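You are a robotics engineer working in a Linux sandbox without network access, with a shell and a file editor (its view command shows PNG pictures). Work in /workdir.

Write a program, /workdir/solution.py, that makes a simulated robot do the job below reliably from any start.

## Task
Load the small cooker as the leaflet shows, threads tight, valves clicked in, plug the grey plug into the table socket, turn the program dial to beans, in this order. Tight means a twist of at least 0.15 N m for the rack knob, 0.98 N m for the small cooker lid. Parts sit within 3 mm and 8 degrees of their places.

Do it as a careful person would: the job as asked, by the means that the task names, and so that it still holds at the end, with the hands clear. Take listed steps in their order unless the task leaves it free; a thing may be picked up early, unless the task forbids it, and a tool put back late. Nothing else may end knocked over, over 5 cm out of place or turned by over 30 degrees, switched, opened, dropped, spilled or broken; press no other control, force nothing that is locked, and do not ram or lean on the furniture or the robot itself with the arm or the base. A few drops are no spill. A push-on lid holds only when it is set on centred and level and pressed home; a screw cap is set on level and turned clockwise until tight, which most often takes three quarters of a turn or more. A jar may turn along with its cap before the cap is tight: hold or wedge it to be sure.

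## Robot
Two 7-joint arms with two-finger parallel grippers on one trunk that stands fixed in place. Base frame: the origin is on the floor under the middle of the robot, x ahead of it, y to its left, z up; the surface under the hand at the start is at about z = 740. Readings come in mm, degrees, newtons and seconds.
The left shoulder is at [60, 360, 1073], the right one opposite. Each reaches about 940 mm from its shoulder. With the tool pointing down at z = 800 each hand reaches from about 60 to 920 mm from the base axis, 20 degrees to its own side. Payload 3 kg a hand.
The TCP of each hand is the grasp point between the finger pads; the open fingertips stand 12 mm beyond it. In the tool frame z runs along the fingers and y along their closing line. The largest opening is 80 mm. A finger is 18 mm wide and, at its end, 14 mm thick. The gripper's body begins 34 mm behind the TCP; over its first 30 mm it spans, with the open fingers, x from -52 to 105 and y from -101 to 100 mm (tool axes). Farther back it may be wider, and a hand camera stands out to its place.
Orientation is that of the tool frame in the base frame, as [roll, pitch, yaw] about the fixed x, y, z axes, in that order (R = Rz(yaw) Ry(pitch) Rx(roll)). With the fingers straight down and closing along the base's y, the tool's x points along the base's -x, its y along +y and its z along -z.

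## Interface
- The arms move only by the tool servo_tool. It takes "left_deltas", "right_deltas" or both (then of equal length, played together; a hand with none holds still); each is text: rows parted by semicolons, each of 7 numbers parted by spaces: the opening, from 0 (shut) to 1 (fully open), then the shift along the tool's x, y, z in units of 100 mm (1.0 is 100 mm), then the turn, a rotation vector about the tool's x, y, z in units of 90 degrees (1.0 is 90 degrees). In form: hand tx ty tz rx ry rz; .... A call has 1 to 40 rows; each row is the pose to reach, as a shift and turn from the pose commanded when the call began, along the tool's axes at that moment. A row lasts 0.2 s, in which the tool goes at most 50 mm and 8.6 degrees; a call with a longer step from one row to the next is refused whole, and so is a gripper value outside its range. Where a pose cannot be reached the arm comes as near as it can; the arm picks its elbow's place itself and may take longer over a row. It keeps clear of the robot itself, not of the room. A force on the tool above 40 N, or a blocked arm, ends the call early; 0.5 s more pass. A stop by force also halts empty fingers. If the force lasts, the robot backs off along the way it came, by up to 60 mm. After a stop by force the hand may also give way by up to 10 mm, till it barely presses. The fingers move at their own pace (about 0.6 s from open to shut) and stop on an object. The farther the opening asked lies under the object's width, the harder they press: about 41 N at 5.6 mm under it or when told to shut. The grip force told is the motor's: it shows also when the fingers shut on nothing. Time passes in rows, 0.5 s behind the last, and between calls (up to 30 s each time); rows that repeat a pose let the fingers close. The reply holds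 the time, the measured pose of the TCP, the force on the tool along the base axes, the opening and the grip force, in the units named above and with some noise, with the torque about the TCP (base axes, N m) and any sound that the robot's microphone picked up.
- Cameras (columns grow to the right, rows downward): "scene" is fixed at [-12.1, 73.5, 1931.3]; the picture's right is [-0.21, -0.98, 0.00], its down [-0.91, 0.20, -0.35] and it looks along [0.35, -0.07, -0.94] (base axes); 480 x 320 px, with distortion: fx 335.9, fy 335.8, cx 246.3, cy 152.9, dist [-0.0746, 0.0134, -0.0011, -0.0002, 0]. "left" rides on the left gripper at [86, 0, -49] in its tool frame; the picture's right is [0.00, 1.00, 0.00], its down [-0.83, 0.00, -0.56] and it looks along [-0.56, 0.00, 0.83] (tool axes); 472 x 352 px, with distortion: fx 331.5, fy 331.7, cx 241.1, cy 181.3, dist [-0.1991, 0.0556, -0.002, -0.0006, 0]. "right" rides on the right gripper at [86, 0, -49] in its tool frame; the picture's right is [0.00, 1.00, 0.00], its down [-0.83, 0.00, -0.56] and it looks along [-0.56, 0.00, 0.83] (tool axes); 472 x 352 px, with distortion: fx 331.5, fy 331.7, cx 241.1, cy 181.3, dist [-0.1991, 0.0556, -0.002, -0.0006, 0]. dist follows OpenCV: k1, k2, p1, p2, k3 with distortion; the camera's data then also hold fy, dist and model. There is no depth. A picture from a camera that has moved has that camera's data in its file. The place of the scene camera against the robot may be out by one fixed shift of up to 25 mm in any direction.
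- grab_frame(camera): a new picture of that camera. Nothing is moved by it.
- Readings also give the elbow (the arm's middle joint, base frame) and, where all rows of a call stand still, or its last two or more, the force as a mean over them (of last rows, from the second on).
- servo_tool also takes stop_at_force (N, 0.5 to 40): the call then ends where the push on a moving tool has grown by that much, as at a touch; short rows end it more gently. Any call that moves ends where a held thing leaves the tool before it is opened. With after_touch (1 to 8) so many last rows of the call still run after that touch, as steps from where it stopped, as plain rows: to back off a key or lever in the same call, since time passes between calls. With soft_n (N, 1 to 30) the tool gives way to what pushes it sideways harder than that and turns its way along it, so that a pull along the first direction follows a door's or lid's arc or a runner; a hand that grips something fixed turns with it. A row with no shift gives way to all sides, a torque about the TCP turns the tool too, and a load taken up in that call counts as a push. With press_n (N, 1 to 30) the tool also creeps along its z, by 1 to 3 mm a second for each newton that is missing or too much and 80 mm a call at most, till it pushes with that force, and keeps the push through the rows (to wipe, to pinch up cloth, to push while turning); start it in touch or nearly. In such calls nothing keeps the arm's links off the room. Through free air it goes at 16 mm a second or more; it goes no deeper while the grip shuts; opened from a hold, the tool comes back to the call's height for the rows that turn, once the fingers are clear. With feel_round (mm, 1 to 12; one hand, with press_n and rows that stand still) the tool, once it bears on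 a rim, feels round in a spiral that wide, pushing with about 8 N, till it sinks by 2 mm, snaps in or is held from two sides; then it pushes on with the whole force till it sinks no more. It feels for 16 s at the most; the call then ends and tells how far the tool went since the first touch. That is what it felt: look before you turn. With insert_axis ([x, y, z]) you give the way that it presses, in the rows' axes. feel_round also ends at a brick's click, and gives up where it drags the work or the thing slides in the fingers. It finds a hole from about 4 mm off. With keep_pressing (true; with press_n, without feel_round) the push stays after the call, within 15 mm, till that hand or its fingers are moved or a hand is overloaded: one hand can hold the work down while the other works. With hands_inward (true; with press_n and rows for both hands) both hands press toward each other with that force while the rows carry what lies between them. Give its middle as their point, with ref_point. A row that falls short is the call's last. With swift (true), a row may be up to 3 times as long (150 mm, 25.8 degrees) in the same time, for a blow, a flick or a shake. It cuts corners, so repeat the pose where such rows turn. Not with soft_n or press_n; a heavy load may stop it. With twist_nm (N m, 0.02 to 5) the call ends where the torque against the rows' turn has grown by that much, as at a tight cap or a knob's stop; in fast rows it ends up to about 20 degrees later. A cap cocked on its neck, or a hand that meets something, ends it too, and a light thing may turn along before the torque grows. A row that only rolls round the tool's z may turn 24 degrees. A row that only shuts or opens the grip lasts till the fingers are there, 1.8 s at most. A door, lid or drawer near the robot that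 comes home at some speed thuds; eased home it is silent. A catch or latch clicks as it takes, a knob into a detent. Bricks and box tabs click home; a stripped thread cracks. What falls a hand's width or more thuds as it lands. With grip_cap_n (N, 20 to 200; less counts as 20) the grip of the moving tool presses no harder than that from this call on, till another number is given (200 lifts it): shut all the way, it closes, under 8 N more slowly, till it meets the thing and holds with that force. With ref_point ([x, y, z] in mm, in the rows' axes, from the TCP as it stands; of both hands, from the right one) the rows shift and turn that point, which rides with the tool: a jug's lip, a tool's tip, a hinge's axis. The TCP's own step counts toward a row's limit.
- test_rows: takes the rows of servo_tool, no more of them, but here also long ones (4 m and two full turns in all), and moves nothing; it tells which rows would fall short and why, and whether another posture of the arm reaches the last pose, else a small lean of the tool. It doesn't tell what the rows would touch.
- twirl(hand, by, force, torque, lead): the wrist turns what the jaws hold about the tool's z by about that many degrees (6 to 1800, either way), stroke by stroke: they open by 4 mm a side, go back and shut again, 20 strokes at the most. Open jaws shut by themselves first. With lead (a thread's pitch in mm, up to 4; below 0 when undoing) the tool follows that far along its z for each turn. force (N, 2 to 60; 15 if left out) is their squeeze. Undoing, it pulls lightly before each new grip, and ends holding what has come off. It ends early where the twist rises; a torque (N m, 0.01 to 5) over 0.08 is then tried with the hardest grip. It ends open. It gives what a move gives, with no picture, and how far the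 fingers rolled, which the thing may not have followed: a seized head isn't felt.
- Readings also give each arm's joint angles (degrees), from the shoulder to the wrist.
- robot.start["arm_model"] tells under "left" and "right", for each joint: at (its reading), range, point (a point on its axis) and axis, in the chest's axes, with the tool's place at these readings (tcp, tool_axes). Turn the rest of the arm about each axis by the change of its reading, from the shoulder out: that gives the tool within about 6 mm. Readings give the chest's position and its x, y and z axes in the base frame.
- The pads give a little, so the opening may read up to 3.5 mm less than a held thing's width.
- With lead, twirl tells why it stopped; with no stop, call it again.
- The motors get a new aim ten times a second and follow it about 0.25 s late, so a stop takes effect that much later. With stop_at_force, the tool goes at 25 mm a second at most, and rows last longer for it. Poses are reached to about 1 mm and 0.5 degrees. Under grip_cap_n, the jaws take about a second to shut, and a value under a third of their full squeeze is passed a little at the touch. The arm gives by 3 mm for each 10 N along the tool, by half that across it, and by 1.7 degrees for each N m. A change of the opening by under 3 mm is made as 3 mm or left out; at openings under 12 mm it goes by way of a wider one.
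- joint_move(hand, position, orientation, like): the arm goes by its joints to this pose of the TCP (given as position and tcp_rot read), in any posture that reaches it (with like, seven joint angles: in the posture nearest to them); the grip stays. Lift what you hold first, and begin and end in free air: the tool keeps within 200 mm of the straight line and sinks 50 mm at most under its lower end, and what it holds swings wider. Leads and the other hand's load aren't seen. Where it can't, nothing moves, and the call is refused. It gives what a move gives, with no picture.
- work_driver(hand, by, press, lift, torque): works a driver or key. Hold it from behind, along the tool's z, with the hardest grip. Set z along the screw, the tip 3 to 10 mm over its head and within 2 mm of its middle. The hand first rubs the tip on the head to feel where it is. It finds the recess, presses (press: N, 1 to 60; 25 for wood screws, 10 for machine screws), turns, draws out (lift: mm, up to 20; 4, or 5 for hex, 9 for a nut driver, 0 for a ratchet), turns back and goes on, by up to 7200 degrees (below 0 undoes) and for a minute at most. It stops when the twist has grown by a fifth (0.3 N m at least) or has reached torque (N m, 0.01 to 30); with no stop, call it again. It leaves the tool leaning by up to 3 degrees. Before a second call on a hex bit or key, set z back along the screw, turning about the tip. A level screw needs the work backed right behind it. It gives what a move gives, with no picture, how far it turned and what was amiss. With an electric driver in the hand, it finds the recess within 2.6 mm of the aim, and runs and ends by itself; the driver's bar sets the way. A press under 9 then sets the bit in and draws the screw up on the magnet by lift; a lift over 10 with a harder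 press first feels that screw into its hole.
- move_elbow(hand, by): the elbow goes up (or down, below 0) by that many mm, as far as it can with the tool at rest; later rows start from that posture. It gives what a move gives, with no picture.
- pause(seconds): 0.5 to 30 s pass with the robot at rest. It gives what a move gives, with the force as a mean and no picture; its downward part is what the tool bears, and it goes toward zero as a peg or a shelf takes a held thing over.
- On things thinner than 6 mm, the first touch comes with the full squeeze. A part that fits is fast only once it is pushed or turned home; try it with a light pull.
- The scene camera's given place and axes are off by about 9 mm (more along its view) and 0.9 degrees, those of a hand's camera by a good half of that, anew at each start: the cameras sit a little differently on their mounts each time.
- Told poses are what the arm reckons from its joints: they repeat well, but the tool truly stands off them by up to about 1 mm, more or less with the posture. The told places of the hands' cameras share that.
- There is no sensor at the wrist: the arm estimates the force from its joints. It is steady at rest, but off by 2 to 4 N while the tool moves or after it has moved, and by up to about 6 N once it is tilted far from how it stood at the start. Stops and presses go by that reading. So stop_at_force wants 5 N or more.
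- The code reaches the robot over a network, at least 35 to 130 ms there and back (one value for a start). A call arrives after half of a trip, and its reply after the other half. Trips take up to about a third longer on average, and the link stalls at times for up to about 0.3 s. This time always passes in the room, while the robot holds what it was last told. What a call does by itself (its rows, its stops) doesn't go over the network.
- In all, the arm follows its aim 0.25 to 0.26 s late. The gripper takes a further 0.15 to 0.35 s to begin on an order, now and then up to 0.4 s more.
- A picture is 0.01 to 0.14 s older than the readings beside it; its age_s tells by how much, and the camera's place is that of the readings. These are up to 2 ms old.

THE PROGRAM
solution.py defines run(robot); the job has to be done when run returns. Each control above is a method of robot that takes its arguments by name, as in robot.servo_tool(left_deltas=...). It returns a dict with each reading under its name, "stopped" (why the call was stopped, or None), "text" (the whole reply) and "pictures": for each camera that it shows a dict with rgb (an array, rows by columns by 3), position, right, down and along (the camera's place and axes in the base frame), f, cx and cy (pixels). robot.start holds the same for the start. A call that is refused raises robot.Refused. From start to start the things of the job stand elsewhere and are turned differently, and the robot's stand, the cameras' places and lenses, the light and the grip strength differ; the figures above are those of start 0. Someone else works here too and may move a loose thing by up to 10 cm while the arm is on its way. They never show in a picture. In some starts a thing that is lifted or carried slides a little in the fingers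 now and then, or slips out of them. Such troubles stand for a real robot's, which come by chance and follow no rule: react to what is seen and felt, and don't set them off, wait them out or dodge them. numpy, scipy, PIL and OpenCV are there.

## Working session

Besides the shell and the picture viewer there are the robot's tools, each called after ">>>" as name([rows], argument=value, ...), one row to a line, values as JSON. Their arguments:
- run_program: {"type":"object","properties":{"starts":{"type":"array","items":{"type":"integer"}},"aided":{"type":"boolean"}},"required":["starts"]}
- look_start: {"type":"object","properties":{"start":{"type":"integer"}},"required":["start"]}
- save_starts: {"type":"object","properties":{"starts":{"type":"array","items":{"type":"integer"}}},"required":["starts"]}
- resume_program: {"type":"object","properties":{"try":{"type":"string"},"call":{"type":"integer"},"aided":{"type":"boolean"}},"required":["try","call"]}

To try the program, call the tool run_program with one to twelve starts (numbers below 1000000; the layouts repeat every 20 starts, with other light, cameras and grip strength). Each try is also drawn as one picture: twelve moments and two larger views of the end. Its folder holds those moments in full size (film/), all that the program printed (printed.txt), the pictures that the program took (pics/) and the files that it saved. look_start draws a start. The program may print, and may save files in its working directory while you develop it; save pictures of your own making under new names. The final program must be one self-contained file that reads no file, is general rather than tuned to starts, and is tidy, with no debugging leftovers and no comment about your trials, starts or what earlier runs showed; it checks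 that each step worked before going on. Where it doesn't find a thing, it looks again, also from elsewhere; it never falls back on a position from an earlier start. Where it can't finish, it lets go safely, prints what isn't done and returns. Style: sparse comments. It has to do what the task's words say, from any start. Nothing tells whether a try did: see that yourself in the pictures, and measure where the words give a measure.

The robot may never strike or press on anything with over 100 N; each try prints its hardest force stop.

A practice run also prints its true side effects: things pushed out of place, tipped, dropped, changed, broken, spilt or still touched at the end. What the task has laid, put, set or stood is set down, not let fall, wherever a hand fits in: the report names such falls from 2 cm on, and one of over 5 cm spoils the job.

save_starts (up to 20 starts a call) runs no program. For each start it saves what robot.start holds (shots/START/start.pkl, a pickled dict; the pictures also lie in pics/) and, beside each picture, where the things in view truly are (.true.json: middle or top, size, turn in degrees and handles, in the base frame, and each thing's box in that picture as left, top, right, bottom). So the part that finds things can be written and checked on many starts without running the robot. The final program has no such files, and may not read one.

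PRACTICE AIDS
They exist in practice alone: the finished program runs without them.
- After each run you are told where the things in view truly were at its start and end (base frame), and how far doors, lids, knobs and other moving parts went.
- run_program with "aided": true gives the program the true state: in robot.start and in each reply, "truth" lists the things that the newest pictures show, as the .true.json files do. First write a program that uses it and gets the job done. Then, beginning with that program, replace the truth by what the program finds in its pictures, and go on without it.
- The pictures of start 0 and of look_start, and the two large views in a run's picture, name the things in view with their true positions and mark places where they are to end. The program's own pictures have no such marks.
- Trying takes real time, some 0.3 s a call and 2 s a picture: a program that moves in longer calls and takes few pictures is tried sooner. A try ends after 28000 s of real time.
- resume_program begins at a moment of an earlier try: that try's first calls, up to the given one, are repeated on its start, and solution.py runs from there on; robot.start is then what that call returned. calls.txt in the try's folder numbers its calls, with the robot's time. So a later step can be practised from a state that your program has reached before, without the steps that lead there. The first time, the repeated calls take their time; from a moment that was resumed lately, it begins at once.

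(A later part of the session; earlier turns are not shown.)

```bash
cd /workdir && cat src/e_job.py
```

```text
# Heights over the cooker's foot at which the stacked parts sit.
SEATED = {'pot': 60, 'rack': 63, 'bean pan': 79, 'rice pan': 121, 'knob': 163, 'lid': 186}
SMALL = ('knob', 'steam valve', 'float valve', 'drip cup')
OFF, BEANS = -120, 90


class Handler:
    """Picks parts up, carries them and sets them down."""

    def __init__(self, robot):
        self.link, self.world = Link(robot), World(robot=np.eye(4))
        self.arms = [Arm(self.link, side, self.world) for side in ('left', 'right')]
        self.arms[0].partner, self.arms[1].partner = self.arms[::-1]
        self.sight = Sight(self.link, self.arms, self.world)
        self.done, self.shunned, self.last_seen, self.regrips = [], [], {}, []

    def loose(self):
        return [name for name in GRIPS if name not in self.done]

    def fetch(self, errand):
        """Picks the part up with a grip that serves for the errand; returns the plan."""
        name = errand.name
        for _ in range(8):
            if name not in self.world:
                self.sight.search(name, self.last_seen.get(name))
            plan = make_plan(self.world, self.arms, errand, self.shunned)
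            if (plan is None or plan.cost > 40) and self.make_room(errand, plan):
                continue
            if plan is None:
                raise Failed('there is no way to take the %s' % name)
            if self.take(name, plan):
                return plan
        raise Failed('the %s could not be picked up' % name)

    def approach(self, plan):
        plan.arm.partner.park()
        plan.arm.opening = plan.grip.opening
        if plan.arm.travel(plan.path[0], plan.path[1:]):
            return True
        self.shunned.append(plan)
        return False

    def take(self, name, plan):
        """Grips and lifts the part; tells whether that worked."""
        arm, grip = plan.arm, plan.grip
        expected = plan.take @ inverse(grip.tool)
        self.last_seen[name] = place = middle_of(name, expected)
        if not self.approach(plan):
            return False
        if not self.sight.follow_up([self.sight.look(arm)], name):
            self.sight.search(name, place)
            if apart(aligned(name, self.world[name], expected), expected) > 12 or not self.approach(plan):
                return False
        take = aligned(name, self.world[name], expected) @ grip.tool
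        if apart(take, plan.take) > 30 or self.world.room_at([take], hand_points(grip.opening), [name], floor=15)[0] < 0:
            return False
        arm.line(backed(take, 32))
        arm.line(take, 5, stop_at_force=9)
        if arm.off(take) < 5:
            arm.jaws(0, grip_cap_n=25 if name == 'drip cup' else 200)
        if abs(arm.gap - grip.width) > 2.5:
            arm.jaws(grip.opening)
            arm.line(backed(take, 70), 20)
            self.shunned.append(plan)
            self.sight.review(place, self.loose())
            return False
        missed = inverse(arm.pose) @ take
        arm.in_hand = shift(missed[0, 3], 0, missed[2, 3]) @ turn(y=rotvec_of(missed)[1]) @ inverse(grip.tool)
        arm.load, arm.width = name, arm.gap
        del self.world[name]
        arm.trail = [arm.pose] + way_out(self.world, arm)
        if arm.play(arm.trail[1:])['stopped']:
            raise Blocked('the %s could not be lifted' % name)
        return True

    def check_hold(self, arm):
        """Looks at the load; one that has slid in the fingers is to be gripped anew, or else taken as it now sits."""
        name, picture = arm.load, self.sight.look(arm)
        pads = picture.tool @ shift(z=3)
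        freedom = (.3, .3, 1, 1.2, .7, 4) if name == 'pot' else (.7, .3, .7, 0, 1, 0)
        settled = fitted([picture], name, arm.load_pose, self.world, (8, 4, 2), freedom, pads)
        moved = slid(picture, name, settled, self.world)
        before, after = (agreement([picture], name, T, self.world) for T in (settled, moved))
        if after > max(.4, before + .17) and apart(settled, moved) > 5:
            self.regrips.append(name)
            if self.regrips.count(name) < 3:
                raise Failed('the %s has slid in the fingers' % name)
            settled = moved
        elif name not in ('pot', 'rack'):
            return
        arm.in_hand = inverse(picture.tool) @ settled

    def let_go(self, arm, wider=14, way=None):
        name, resting = arm.load, arm.load_pose
        arm.jaws(arm.gap + wider)
        arm.load, self.world[name] = None, resting
        self.last_seen[name] = middle_of(name, resting)
        arm.line(backed(arm.pose, hover_of(name)) if way is None else shift(*way * hover_of(name)) @ arm.pose, 25)

    def set_down(self, arm, trail):
        """Follows the trail down till the load rests, and lets go of it."""
        name = arm.load
        arm.bring(trail[0], trail[-1:])
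        arm.play(stations(trail + [raised(trail[-1], -2)], 4, 4), stop_at_force=7)
        self.let_go(arm)
        self.world[name] = trail[-1] @ arm.in_hand
        self.sight.follow_up([self.sight.look(arm)], name)

    def move_aside(self, name, plan):
        if self.take(name, plan):
            self.set_down(plan.arm, [raised(plan.leave, 35), plan.leave])

    def make_room(self, errand, direct):
        """Moves the part to a spot from which it is easier to take, or else a neighbour out of its way."""
        name, world = errand.name, self.world
        if name not in LOOSE_GRIPS:
            return False
        tries = 0
        for spot in free_spots(world, self.sight.outline, name):
            later = make_plan(World(world, **{name: spot}), self.arms, errand)
            if later and later.cost < 30:
                plan = make_plan(world, self.arms, Errand(name, spins(name, spot), LOOSE_GRIPS[name]), self.shunned)
                if plan and plan.cost < (direct.cost - 10 if direct else 1000):
                    self.move_aside(name, plan)
                    return True
                tries += 1
                if tries == 3:
                    break
        here = place_of(world[name])
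        neighbours = [other for other in SMALL if other in world and other in self.loose() and other != name]
        for other in sorted(neighbours, key=lambda other: norm(place_of(world[other]) - here)) if direct is None else ():
            if norm(place_of(world[other]) - here) < 160:
                spots = [T for T in free_spots(world, self.sight.outline, other) if norm(place_of(T) - here) > 180]
                plan = make_plan(world, self.arms, Errand(other, spots, LOOSE_GRIPS[other]), self.shunned) if spots else None
                if plan:
                    self.move_aside(other, plan)
                    return True
        return False

    def recover(self, failure):
        """Empties the hands after a failure, putting a load back where it was taken from."""
        for arm in self.arms:
            if arm.load and arm.opening == 0 and not isinstance(failure, Dropped):
                try:
                    self.set_down(arm, arm.trail[::-1])
                except Dropped:
                    pass
            if arm.load:
                self.last_seen[arm.load], arm.load = middle_of(arm.load, arm.load_pose), None
                arm.jaws(60)
                arm.line(raised(arm.pose, 60))


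class Job(Handler):
    def seat(self, name):
        return self.world['cooker'] @ shift(z=SEATED[name])

    def on_post(self, name):
        return put_at(self.seat(name), vec(*self.world['rack'][:2, 3], self.seat(name)[2, 3]))

    def bring(self, name, goal, entry, way=DOWN, twist=0):
        """Fetches the part and holds it entry mm short of goal; returns the arm and the tool's pose at the goal."""
        plan = self.fetch(Errand(name, spins(name, goal), GRIPS[name], entry + 25, twist))
        arm = plan.arm
        arm.bring(shift(*-way * (entry + 25)) @ plan.leave, [plan.leave, plan.leave @ turn(z=twist)])
        goal = plan.leave @ inverse(plan.grip.tool)
        self.check_hold(arm)
        home = aligned(name, goal, plan.leave @ arm.in_hand) @ inverse(arm.in_hand)
        if name == 'pot':
            home = put_at(plan.leave, place_of(plan.leave) + place_of(goal) - place_of(plan.leave @ arm.in_hand))
        arm.go(shift(*-way * entry) @ home)
        return arm, home

    def insert(self, arm, home, slack, width, force=8, way=DOWN):
        """Moves the load to within slack of home, feeling round where it lands on an edge."""
        entry = arm.pose
        for _ in range(3):
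            arm.touch(way * (arm.short_of(home, way) + 4), force, 5 if arm.short_of(home, way) > 30 else 2)
            if arm.short_of(home, way) >= slack:
                arm.feel(way, 10, width)
            if arm.short_of(home, way) < slack:
                return
        arm.line(shift(*way * arm.short_of(entry, way)) @ arm.pose, 10)
        raise Failed('the %s does not go in' % arm.load)

    def confirm(self, arm, name, goal, tolerance=None):
        """Checks by eye that the part is at goal. One that cannot be made out counts as there if it is nowhere else."""
        self.world[name] = goal
        pictures = [self.sight.look(arm)]
        for last in (False, True):
            seen = self.sight.refit(pictures, name, goal, AFLOAT)
            if seen and norm(place_of(self.world[name]) - place_of(goal)) < (tolerance or 6):
                return
            if not last:
                pictures += self.sight.inspect(middle_of(name, goal), 260, slants=(5, 25), arm=arm)
        if not seen:
            try:
                self.sight.search(name, middle_of(name, goal))
            except Failed:
                self.world[name] = goal
                return
        if tolerance or not seen:
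            raise Failed('the %s is not in its place' % name)

    def check_cooker(self):
        """Looks at the cooker from both sides and follows it, with what is in it, if it has moved."""
        before, pictures = self.world['cooker'], []
        for holder in (CUP_HOLDER, SPOON_HOLDER):
            target = place_of(before @ holder)
            outward = bearing(target - place_of(before))
            pictures += self.sight.inspect(target * .5 + place_of(before @ shift(z=240)) * .5, 300, 1,
                                           outward + 180 + vec(-25, 0, 25), (20, 30))
        inside = {name: self.world.pop(name) for name in self.done if name in GRIPS and name != 'plug'}
        moved = not self.sight.refit(pictures, 'cooker', before) and self.sight.find(pictures, 'cooker', place_of(before))
        self.sight.place_cooker(self.world['cooker'])
        move = self.world['cooker'] @ inverse(before) if moved or apart(self.world['cooker'], before) > 4 else np.eye(4)
        self.world.update({name: move @ T for name, T in inside.items()})
        return pictures

    def load_pot(self):
        arm, home = self.bring('pot', raised(self.seat('pot'), 12), 126)
        self.insert(arm, home, 8, 6, 10)
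        self.let_go(arm, 26, UP)
        self.confirm(arm, 'pot', self.seat('pot'))

    def load_rack(self):
        goal = self.seat('rack') @ turn(z=34)
        arm, home = self.bring('rack', goal, 150)
        self.insert(arm, home, 6, 3)
        self.let_go(arm, 30)
        self.confirm(arm, 'rack', goal, 2.5)

    def load_pan(self, name):
        arm, home = self.bring(name, raised(self.on_post('rice pan'), 2), 84)
        self.insert(arm, home, 6, 5)
        self.let_go(arm, 25)
        self.confirm(arm, name, self.on_post(name))

    def screw_knob(self):
        goal = self.on_post('knob')
        arm, home = self.bring('knob', goal, 18)
        self.insert(arm, home, 8, 3, 6)
        for _ in range(5):
            reply = self.link.call('twirl', hand=arm.side, by=1200, force=20, torque=.25, lead=1)
            if 'twist' in (reply['stopped'] or ''):
                break
        tight = 'twist' in (reply['stopped'] or '') and arm.short_of(home, DOWN) < 2.5
        if not tight:
            self.link.call('twirl', hand=arm.side, by=-1800, force=20, lead=-1)
            arm.jaws(0)
            raise Failed('the knob does not screw down')
        self.let_go(arm)
        self.confirm(arm, 'knob', goal)

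    def lock_lid(self):
        arm, home = self.bring('lid', self.seat('lid') @ turn(z=-54), 22, twist=62)
        self.insert(arm, home, 5, 5, 14)
        axis, begun, rest = shift(*place_of(self.world['cooker'])), arm.pose, arm.reading('moment')[2]

        def swivel(angle, **options):
            rows = [about(axis, turn(z=-a), arm.pose) for a in np.linspace(0, angle, int(abs(angle)) // 3 + 2)[1:]]
            arm.play(rows + rows[-1:] * 3, **options)
            return -heading_change(begun, arm.pose), arm.reading('moment')[2] - rest

        for stroke in (30, 10, 5, 5, 4, 4, 4):
            turned, twist = swivel(stroke, press_n=16)
            if twist > 1.35:
                break
        if turned < 33 or twist < 1.15:
            swivel(-turned)
            raise Failed('the lid does not lock')
        self.let_go(arm, 30)
        self.confirm(arm, 'lid', self.seat('lid') @ turn(z=-90))
        self.sight.refit(self.check_cooker(), 'lid', self.world['lid'], SETTLED)

    def fit_valve(self, name, goal, entry):
        clicks = self.link.clicks
        arm, home = self.bring(name, goal, entry)
        self.insert(arm, home, 7, 3, 6)
        if name == 'steam valve':
            arm.press(DOWN, 22, 5)
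        self.let_go(arm, 13, UP)
        self.confirm(arm, name, goal)
        tops = [put_at(goal, place_of(self.world[name])) @ S @ shift(0, 7, 36) @ pointing() for S in ROUND]
        top = tops[np.argmin(tool_costs(self.world, arm, name, tops, 0, raised) + [arm.off(T) / 100 for T in tops])]
        for force in (22, 32):
            if self.link.clicks > clicks:
                return
            arm.opening = 0
            arm.bring(raised(top, 30), [top])
            arm.go(raised(top, 10))
            arm.touch(DOWN * 16, 6, 2)
            arm.press(DOWN, force, 5)
            arm.line(raised(arm.pose, 70), 25)
            self.confirm(arm, name, goal)
        if self.link.clicks == clicks:
            raise Failed('the %s does not click in' % name)

    def stow(self, name, goal, entry, slack):
        arm, home = self.bring(name, goal, entry)
        self.insert(arm, home, slack, 4, 6)
        self.let_go(arm)
        self.confirm(arm, name, goal, 5)

    def plug_in(self):
        if 'socket' not in self.world:
            self.sight.search('socket')
        socket = self.world['socket']
        pictures = self.sight.inspect(place_of(socket @ shift(z=45)), 220, 2, bearing(socket[:3, 0]) + vec(-30, 0, 30), (48, 58))
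        if not self.sight.follow_up(pictures, 'socket'):
            raise Failed('the socket was not found')
        goal, way = self.world['socket'] @ shift(-3, 0, 34.8), self.world['socket'][:3, 0]
        clicks = self.link.clicks
        arm, home = self.bring('plug', goal, 26, way)
        self.insert(arm, home, 15, 3, 7, way)
        for force in (28, 30, 30):
            if self.link.clicks == clicks:
                arm.press(way, force)
        if self.link.clicks == clicks:
            arm.line(shift(*-way * 30) @ arm.pose, 10)
            raise Failed('the plug does not go home')
        self.let_go(arm, 18)
        self.confirm(arm, 'plug', goal)

    def set_dial(self):
        pivot = self.world['cooker'] @ DIAL

        def tool(roll, back=0):
            return pivot @ turn(x=roll) @ shift(-20 - back) @ pointing(180, -75)

        onward = [tool(-48), tool(0), tool(45)]
        for arm in sorted(self.arms, key=lambda arm: arm.chain.best_postures(np.array([onward]), self.world)[1][0]):
            arm.partner.park()
            arm.opening = 55
            if arm.travel(tool(0, 50), onward):
                break
        else:
            raise Failed('the dial is out of reach')
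        for _ in range(6):
            angle = self.sight.dial_angle(self.sight.look(arm))
            if angle > BEANS - 3.5:
                return
            roll = (angle + 55) % 90 - 55
            arm.opening = 55 if round((angle - roll) / 90) % 2 else 36
            arm.go(tool(roll, 26))
            arm.line(tool(roll), 5, stop_at_force=8)
            arm.jaws(0, grip_cap_n=20)
            roll = min(45, roll + BEANS + 4 - angle)
            arm.line(tool(roll), 5, 5)
            arm.jaws(arm.gap + 20)
            arm.line(tool(roll, 26), 10)
            arm.go(tool(0, 50))
        raise Failed('the dial does not reach beans')

    def steps(self):
        world = self.world
        return {
            'survey': self.sight.survey,
            'pot': self.load_pot,
            'rack': self.load_rack,
            'bean pan': lambda: self.load_pan('bean pan'),
            'rice pan': lambda: self.load_pan('rice pan'),
            'knob': self.screw_knob,
            'lid': self.lock_lid,
            'steam valve': lambda: self.fit_valve('steam valve', world['lid'] @ STEAM_PIN @ shift(z=-11.8), 18),
            'float valve': lambda: self.fit_valve('float valve', world['lid'] @ FLOAT_SEAT @ shift(z=-10.5), 16),
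            'drip cup': lambda: self.stow('drip cup', world['cooker'] @ CUP_HOLDER @ shift(z=-20), 28, 8),
            'spoon': lambda: self.stow('spoon', world['cooker'] @ SPOON_HOLDER @ shift(z=-45), 53, 10),
            'plug': self.plug_in,
            'dial': self.set_dial,
        }

    def attempt(self, name, step):
        for last in (False, False, False, False, True):
            try:
                step()
                return self.done.append(name)
            except Failed as failure:
                self.recover(failure)
                if last:
                    raise
                if name != 'survey':
                    self.check_cooker()

    def run(self):
        steps = self.steps()
        try:
            for name, step in steps.items():
                self.attempt(name, step)
        except Failed as failure:
            print('Stopped, as %s. Not done: %s.' % (failure, ', '.join(name for name in steps if name not in self.done)))
        for arm in self.arms:
            if not arm.load:
                arm.travel(raised(arm.pose, max(0, 1100 - arm.pose[2, 3])))


def run(robot):
    Job(robot).run()
```

```bash
cd /workdir && cat src/c_models.py src/c_picture.py
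```

```text
CLOSE, FAR = 1, -1
COLOURS = ('any', 'red', 'blue', 'yellow', 'wood', 'white', 'grey', 'dark', 'plain')


class Model:
    """What a thing looks like: points on its edges, each between two faces, and points on its coloured faces."""

    def __init__(self, *pieces):
        (self.points, self.tangents, self.left, self.right, self.sharp, self.sight,
         self.spots, self.normals, self.colours) = (np.concatenate(column) for column in zip(*pieces))
        self.middle = (self.points.min(0) + self.points.max(0)) / 2
        self.size = norm(self.points - self.middle).max()

    def seen_from(self, eye):
        """Which edge points lie on the outline or on a plain crease, and which spots face the eye."""
        view = unit(eye - self.points)
        a, b = (view * self.left).sum(1), (view * self.right).sum(1)
        edges = ((a * b < 0) | self.sharp & (np.minimum(a, b) > .15)) & (np.abs((view * self.tangents).sum(1)) < .88)
        return edges & (self.sight * (300 - norm(eye - self.middle)) >= 0), (unit(eye - self.spots) * self.normals).sum(1) > .3


def loft(loops, colour='any', pitch=3.0, frame=np.eye(4), sharp=55, caps=(0, 1), sight=0):
    """The skin over closed loops that run anticlockwise, from the bottom up. An end without a cap has no edge;
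    sight is CLOSE or FAR for a piece that looks so from there alone."""
    loops = list(carry(frame, np.array(loops, float)))
    middles = [np.tile(loop.mean(0), (len(loop), 1)) for loop in (loops[0], loops[-1])]
    a = np.array(middles[:1] * caps[0] + loops + middles[1:] * caps[1])
    b = np.roll(a, -1, 1)
    normals = unit(np.cross(b[1:] - a[:-1], a[1:] - b[:-1]))
    start, end, left, right = (np.vstack([p.reshape(-1, 3), q.reshape(-1, 3)]) for p, q in [
        (a[1:-1], a[:-1]), (b[1:-1], a[1:]), (normals[:-1], np.roll(normals, 1, 1)), (normals[1:], normals)])
    bend = (left * right).sum(1)
    counts = np.floor(norm(end - start) / pitch + np.arange(len(start)) * .618 % 1).astype(int) * (bend < .9999)
    i = np.repeat(np.arange(len(start)), counts)
    along = (np.concatenate([np.arange(n) for n in counts]) + .5) / counts[i]
    points = start[i] + (end - start)[i] * along[:, None]

    area = np.cumsum(norm(np.cross(b[1:] - a[:-1], a[1:] - b[:-1])).ravel() / 2)
    k = np.arange(.5, area[-1] / (2.5 * pitch) ** 2 * (colour != 'any'))
    j = np.searchsorted(area, k * (2.5 * pitch) ** 2)
    u, v = (.15 + .7 * (k * f % 1)[:, None] for f in (.755, .57))
    low, high = (p.reshape(-1, 3)[j] * (1 - u) + q.reshape(-1, 3)[j] * u for p, q in [(a[:-1], b[:-1]), (a[1:], b[1:])])
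    return (points, unit(end - start)[i], left[i], right[i], bend[i] < np.cos(np.radians(sharp)),
            np.full(len(i), sight), low * (1 - v) + high * v, normals.reshape(-1, 3)[j], np.full(len(j), COLOURS.index(colour)))


def lathe(profile, *style, **options):
    a = np.linspace(0, 2 * np.pi, int(24 + max(r for r, _ in profile) / 2), endpoint=False)
    return loft([np.c_[r * np.cos(a), r * np.sin(a), z + 0 * a] for r, z in profile], *style, **options)


def oblong(x, y, z, radius=0.0):
    """A level loop round a rectangle, with its corners rounded."""
    corners = [(x[1] - radius, y[1] - radius), (x[0] + radius, y[1] - radius),
               (x[0] + radius, y[0] + radius), (x[1] - radius, y[0] + radius)]
    return [(cx + radius * np.cos(a), cy + radius * np.sin(a), z) for i, (cx, cy) in enumerate(corners)
            for a in np.radians(90 * i + np.linspace(0, 90, 4 if radius else 1))]


def brick(x, y, z, *style, radius=0.0, **options):
    """A box with all its edges rounded."""
    steps = [(1 - np.sin(a), 1 - np.cos(a)) for a in np.radians([0, 45, 90])] if radius else [(0, 0)]
    levels = [(radius * d, z[0] + radius * h) for d, h in steps] + [(radius * d, z[1] - radius * h) for d, h in steps[::-1]]
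    return loft([oblong((x[0] + d, x[1] - d), (y[0] + d, y[1] - d), h, radius and radius - d + .01) for d, h in levels],
                *style, **options)


def patch(x, y, *style, **options):
    return loft([oblong(x, y, -.1), oblong(x, y, 0)], *style, **options)


def disc(radius, *style, **options):
    return lathe([(radius, -.1), (radius, 0)], *style, **options)


def holder(frame, x, y, depth):
    inner = both(x - 2), both(y - 2)
    return loft([oblong(both(x), both(y), -depth), oblong(both(x), both(y), 0), oblong(*inner, 0), oblong(*inner, -1)],
                'dark', 3, frame, caps=(1, 0))


def pan(colour, filling):
    return Model(lathe([(79.4, 5), (81.9, 42), (80.1, 42), (79.1, 30)], colour, 5, caps=OPEN),
                 lathe([(13.6, 28), (13.6, 41), (12.6, 42), (6.4, 42), (6.4, 41)], colour, 2.5, caps=OPEN, sharp=40),
                 lathe([(70, 26), (25, 26)], filling, 8, caps=OPEN))


def cap(colour, radius, height):
    return Model(lathe([(radius - .5, 0), (radius, .5), (radius, height - 2.6), (radius - .8, height - .8),
                        (radius - 2.6, height)], colour, 2))


OPEN = (0, 0)
FACING = turn(y=-90) @ turn(z=-90)
MODELS = {
    'cooker': Model(
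        lathe([(114.4, 160), (114.4, 184.8), (97.1, 184.8), (94, 177)], 'dark', 6, caps=OPEN),
        *[brick((116, 138.4), both(26.2), (167.2, 177.3), 'dark', 4, frame=turn(z=a), radius=2) for a in (65, -115)],
        patch(both(50.4), (43, 156), 'plain', 5, shift(-119.2) @ FACING),
        holder(SPOON_HOLDER, 4.8, 29, 47.4), holder(CUP_HOLDER, 23.2, 13.8, 22.7)),
    'dial': Model(brick(both(4.7), both(17.5), (8, 22), 'dark', 2, frame=FACING, radius=1.5),
                  patch(both(1.8), (1.9, 16.1), 'white', .8, FACING @ shift(z=22.2))),
    'leaflet': Model(patch(both(213), (0, 332), 'plain', 10, LEAFLET @ FACING),
                     patch(both(229), (143, 157), 'any', 10, shift(-96) @ FACING)),
    'socket': Model(
        patch(both(42), (5.8, 88), 'white', 4, FACING), disc(25.6, 'any', 4, FACING @ shift(0, 46.4)),
        brick((10.7, 53.3), both(45.5), (3, 93), 'white', 5, radius=2),
        *[patch((x - 1.4, x + 1.4), (46.7, 54.1), 'any', 1, FACING, sight=CLOSE) for x in both(6.2)],
        disc(2.4, 'any', 1, FACING @ shift(0, 38.4), sight=CLOSE)),
    'block': Model(brick(both(18), both(18), (0, 15.5), 'wood', 2.5), disc(3.9, 'any', 2, shift(z=15.5))),
    'pot': Model(lathe([(99, 138.4), (100.1, 138.9), (100.1, 139.6), (91, 139.6), (91, 134)], 'plain', 6, caps=OPEN),
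                 lathe([(93.4, 15), (93.4, 125)], 'any', 8, caps=OPEN)),
    'rack': Model(
        lathe([(69.4, 15.2), (70.4, 15.2), (70.4, 15.5), (61.6, 15.5), (61.6, 15.2), (62.6, 15.2)], 'plain', 5, caps=OPEN),
        *[brick((14, 58), both(4.2), (15.2, 15.5), 'plain', 4, frame=turn(z=a)) for a in (0, 120, 240)],
        lathe([(5.8, 25), (5.8, 96.8), (3.1, 96.8)], 'any', 3, caps=OPEN), lathe([(3.1, 99), (3.1, 110)], 'any', 1.5)),
    'bean pan': pan('blue', 'dark'),
    'rice pan': pan('yellow', 'any'),
    'knob': cap('red', 15.3, 22),
    'lid': Model(
        lathe([(111.4, 0), (114.4, 0), (114.8, 24), (110.8, 31), (100, 40), (60, 46)], 'dark', 6),
        lathe([(11.3, -10), (11.3, 0), (3.5, 0), (3.5, -1)], 'plain', 1.2, FLOAT_SEAT, caps=OPEN),
        lathe([(4, -11), (4, 0)], 'any', 1.2, STEAM_PIN),
        lathe([(9.2, -38), (9.2, 38)], 'any', 5, LID_HANDLE @ turn(y=90), caps=OPEN)),
    'steam valve': cap('grey', 13.5, 24),
    'float valve': Model(lathe([(2.2, 0), (2.9, .7), (2.9, 9.9)], 'plain', 1.2, caps=(1, 0)),
                         lathe([(6.5, 10.9), (6.5, 22.9), (5.8, 23.6)], 'red', 1.5)),
    'drip cup': Model(loft([oblong(both(x), both(y), z, radius) for x, y, z, radius in [
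        (19.8, 11.8, 0, 1.8), (19.8, 11.3, 42.9, 1.8), (19.3, 10.9, 42.9, 1), (19.3, 10.9, 41, 1)]],
        'plain', 2.5, caps=(1, 0))),
    'spoon': Model(loft([oblong(both(x), both(y), z, 1.5) for x, y, z in [
        (2, 13.2, 0), (2, 19.8, 3.5), (2, 25.4, 11), (2, 25.4, 54), (6.7, 8.8, 73.5), (6.7, 8.8, 168.6)]], 'white', 3)),
    'plug': Model(
        brick((-27.4, 0), both(13.4), (0, 24.2), 'plain', 2, radius=3.4, sight=CLOSE),
        patch((-26.8, -.6), both(13), 'any', 2, shift(z=23), sight=FAR),
        *[brick((2, 15.9), (y - .75, y + .75), (12.4, 21.2), 'any', 2.5) for y in both(6.4)],
        lathe([(2.3, 2), (2.3, 19.8)], 'any', 2, shift(z=4.1) @ turn(y=90), sight=CLOSE),
        lathe([(6, 28), (4.5, 39)], 'plain', 2, shift(z=12) @ turn(y=-90), caps=OPEN)),
}


def ramp(values, zero, one):
    return np.clip((values - zero) / (one - zero), 0, 1)


def nudge(x):
    return shift(*x[:3]) @ turn(*x[3:])


class Camera:
    """A hand's camera and how far it sits from where it is told to be."""

    def __init__(self):
        self.error, self.offset = np.zeros(6), np.eye(4)


class Picture:
    def __init__(self, shot, camera, tool, gap):
        self.camera, self.tool, self.gap = camera, tool, gap
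        self.told = shift(*shot['position'])
        self.told[:3, :3] = Rotation.from_matrix(np.array([shot['right'], shot['down'], shot['along']]).T).as_matrix()
        self.focus, self.centre = vec(shot['f'], shot.get('fy', shot['f'])), vec(shot['cx'], shot['cy'])
        self.distortion = shot.get('dist', np.zeros(5))
        self.rgb = shot['rgb'].astype(np.float32)
        self.image = cv2.GaussianBlur(np.sqrt(self.rgb * 255), (0, 0), .6)
        self.size = vec(*self.rgb.shape[1::-1])
        self.grains = {}
        self.paints = self.classify()
        self.fingers = [(tool @ turn(z=a) @ shift(y=gap / 2), box) for a in (0, 180)
                        for box in (Box(both(14), (-4, 19), (-10, 17)), Box(both(16), (-2, 32), (-40, -4)))]

    def classify(self):
        """How well each pixel suits each of COLOURS and, last, the table's green."""
        smooth = cv2.GaussianBlur(self.rgb, (0, 0), .7)
        r, g, b = np.log(smooth + 12).transpose(2, 0, 1)
        light, green, warm = smooth.mean(2), g - (r + b) / 2, r - b
        even = ramp(np.abs(warm), .4, .27)
        plain = even * ramp(np.abs(green), .14, .07)
        return np.dstack([0 * r, ramp(green, -.07, -.17) * ramp(warm, .25, .45), ramp(warm, -.25, -.4),
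                          ramp(warm, .33, .48) * ramp(green, .05, .12),
                          ramp(warm, .25, .38) * ramp(np.abs(green - .04), .16, .1), plain * ramp(light, 60, 110),
                          plain * ramp(light, 18, 32) * ramp(light, 215, 175), plain * ramp(light, 200, 140), plain,
                          even * ramp(green, .07, .13)])

    def grain(self, blur):
        """The direction of the edges round each pixel, as a doubled angle whose length tells how plain they are."""
        blur = round(max(blur, .7) * 2) / 2
        if blur not in self.grains:
            gx, gy = (cv2.Sobel(self.image, -1, dx, 1 - dx) / 8 for dx in (1, 0))
            xx, yy, xy = ((a * b).sum(2) for a, b in [(gx, gx), (gy, gy), (gx, gy)])
            tensor = np.dstack([xx - yy, 2 * xy, xx + yy]) / np.sqrt(1 + (xx + yy) / 100)[..., None]
            tensor = cv2.GaussianBlur(tensor, (0, 0), blur)
            self.grains[blur] = tensor[..., :2] / (tensor[..., 2:] + 12 / max(1, blur))
        return self.grains[blur]

    @property
    def pose(self):
        return self.told @ self.camera.offset

    @property
    def eye(self):
        return place_of(self.pose)

    def scale(self, place):
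        """Pixels per mm at the place."""
        return self.focus[0] / norm(place - self.eye)

    def project(self, points):
        """The pixels of the points, and which of them lie in the picture."""
        local = carry(inverse(self.pose), points)
        depth = np.maximum(local[..., 2], 1)
        x, y = local[..., 0] / depth, local[..., 1] / depth
        k1, k2, p1, p2, k3 = self.distortion
        square = x * x + y * y
        r = np.minimum(square, 1.4)
        scale = 1 + r * (k1 + r * (k2 + r * k3)) + 2 * (p1 * y + p2 * x)
        pixels = np.stack([x * scale + p2 * r, y * scale + p1 * r], -1) * self.focus + self.centre
        return pixels, (depth > 10) & (square < 1.4) & ((pixels > 2) & (pixels < self.size - 3)).all(-1)

    def read(self, layers, pixels):
        columns, rows = np.clip(np.rint(pixels), 0, self.size - 1).astype(int).T
        return layers[rows.T, columns.T]

    def shows(self, points, world):
        eye = self.eye
        return self.project(points)[1] & ~hidden(self.fingers, points, eye) & ~world.hides(points, eye)

    def facing(self, name, T):
        """The indices of the model's edge points and spots that the thing at T turns to the camera."""
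        model, eye = MODELS[name], carry(inverse(T), self.eye)
        edges, spots = map(np.flatnonzero, model.seen_from(eye))
        free = ~World({name: np.eye(4)}).hides(np.vstack([model.points[edges], model.spots[spots]]), eye)
        return edges[free[:len(edges)]], spots[free[len(edges):]]

    def features(self, name, T, world):
        """Those of them that the picture shows, and what share of the edge points that is."""
        model = MODELS[name]
        if not self.project(carry(T, model.points[::7]))[1].any():
            return [], [], 0
        edges, spots = self.facing(name, T)
        shown = self.shows(carry(T, np.vstack([model.points[edges], model.spots[spots]])), world.without(name))
        return edges[shown[:len(edges)]], spots[shown[len(edges):]], shown[:len(edges)].sum() / max(1, len(edges))

    def across(self, points, tangents):
        pixels, inside = self.project(points)
        along = unit(self.project(points + tangents * .1)[0] - pixels)
        return pixels, along[..., ::-1] * vec(1, -1), inside

    def rate(self, name, edges, spots, poses, blur):
        """How well the edges and the colours of the picture agree with the thing at each of the poses."""
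        model, R, t = MODELS[name], poses[:, :3, :3].transpose(0, 2, 1), poses[:, None, :3, 3]
        pixels, n, inside = self.across(model.points[edges] @ R + t, model.tangents[edges] @ R)
        grain = self.read(self.grain(blur), pixels)
        match = grain[..., 0] * (n[..., 0] ** 2 - n[..., 1] ** 2) + grain[..., 1] * 2 * n[..., 0] * n[..., 1]
        pixels, shown = self.project(model.spots[spots] @ R + t)
        paint = self.read(self.paints, pixels)[:, np.arange(len(spots)), model.colours[spots]]
        paint = ((paint * shown).sum(1) + .25) / (shown.sum(1) + .5)
        return (match * inside).sum(1) / (.8 * inside.sum(1) + .2 * len(edges) + 3) * paint

    def find_edges(self, points, tangents, reach):
        """The edge nearest to each point within reach pixels: its pixel, its normal and a weight."""
        pixels, n, _ = self.across(points, tangents)
        steps = np.arange(-reach - 1, reach + 1.01, .5)
        spread = pixels[:, None] + steps[:, None] * n[:, None]
        side = (n[:, ::-1] * vec(1, -1))[:, None]
        left, middle, right = (cv2.remap(self.image, (spread + k * side).astype(np.float32), None, cv2.INTER_CUBIC,
                                         borderMode=cv2.BORDER_REPLICATE) for k in (-1, 0, 1))
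        profile = (left + middle + right) / 3
        slope = norm(profile[:, 2:] - profile[:, :-2])
        before, here, after = slope[:, :-2], slope[:, 1:-1], slope[:, 2:]
        merit = np.sqrt(here) * np.exp(-.5 * (steps[2:-2] / reach) ** 2) * ((here >= after) & (here > before))
        i = np.arange(len(points)), merit.argmax(1)
        offset = steps[2:-2][i[1]] + .25 * (before - after)[i] / np.minimum((before + after - 2 * here)[i], -1e-6)
        return pixels + offset[:, None] * n, n, (merit[i] > 0) * ramp(here[i], 2.5, 12)


class Unknown:
    """A pose to be fitted, free to shift and turn in the given frame by about the given amounts."""

    def __init__(self, name, pose, freedom, frame=None):
        self.name, self.first, self.freedom = name, pose, vec(*freedom)
        self.frame = shift(*place_of(pose)) if frame is None else frame
        self.change = np.zeros(6)

    @property
    def pose(self):
        return self.frame @ nudge(self.change) @ inverse(self.frame) @ self.first


def leverage(frame, points, pulls):
    R = frame[:3, :3]
    return np.hstack([pulls @ R, np.radians(np.cross(points - frame[:3, 3], pulls) @ R)])


def adjust(sightings, world, reaches, cameras=(), seeming=None):
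    """Fits the unknowns of the (picture, unknown) pairs, and the errors of the cameras, to the pictures' edges.

    seeming tells where the thing seems to be in each picture while the cameras' errors are still unknown.
    """
    unknowns = list({id(unknown): unknown for _, unknown in sightings}.values())
    if not unknowns:
        return
    owners = unknowns + list(cameras)
    scale = np.concatenate([u.freedom for u in unknowns] + [vec(5, 5, 7, .5, .5, .5) for _ in cameras])
    values = [u.change for u in unknowns] + [camera.error for camera in cameras]
    for reach in reaches:
        found = []
        for picture, unknown in sightings:
            model, T = MODELS[unknown.name], seeming[picture] if seeming else unknown.pose
            edges = picture.features(unknown.name, T, world)[0]
            if len(edges) > 5:
                found.append((picture, unknown, model.points[edges], *picture.find_edges(
                    carry(T, model.points[edges]), model.tangents[edges] @ T[:3, :3].T, reach)))
        for _ in range(3):
            normal, side = np.eye(len(scale)), -np.concatenate(values) / np.where(scale, scale, 1)
            for picture, unknown, local, targets, n, weights in found:
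                points = carry(unknown.pose, local)
                pixels = picture.project(points + np.eye(4, 3, -1)[:, None] * .1)[0]
                pulls = ((pixels[1:] - pixels[0]) * n).sum(-1).T * 10
                miss = ((targets - pixels[0]) * n).sum(1)
                J = np.zeros((len(points), len(owners), 6))
                J[:, owners.index(unknown)] = leverage(unknown.frame, points, pulls)
                if picture.camera in cameras:
                    J[:, owners.index(picture.camera)] = -leverage(picture.pose, points, pulls)
                J = J.reshape(len(points), -1) * scale
                weights = weights * min(2, 100 / len(points)) / (1 + (miss / (6 if seeming else max(.4, reach / 4))) ** 2)
                normal += J.T @ (J * weights[:, None])
                side += J.T @ (miss * weights)
            for value, step in zip(values, (np.linalg.solve(normal, side) * scale).reshape(-1, 6)):
                value += step
            for camera in cameras:
                camera.offset = nudge(camera.error)
```

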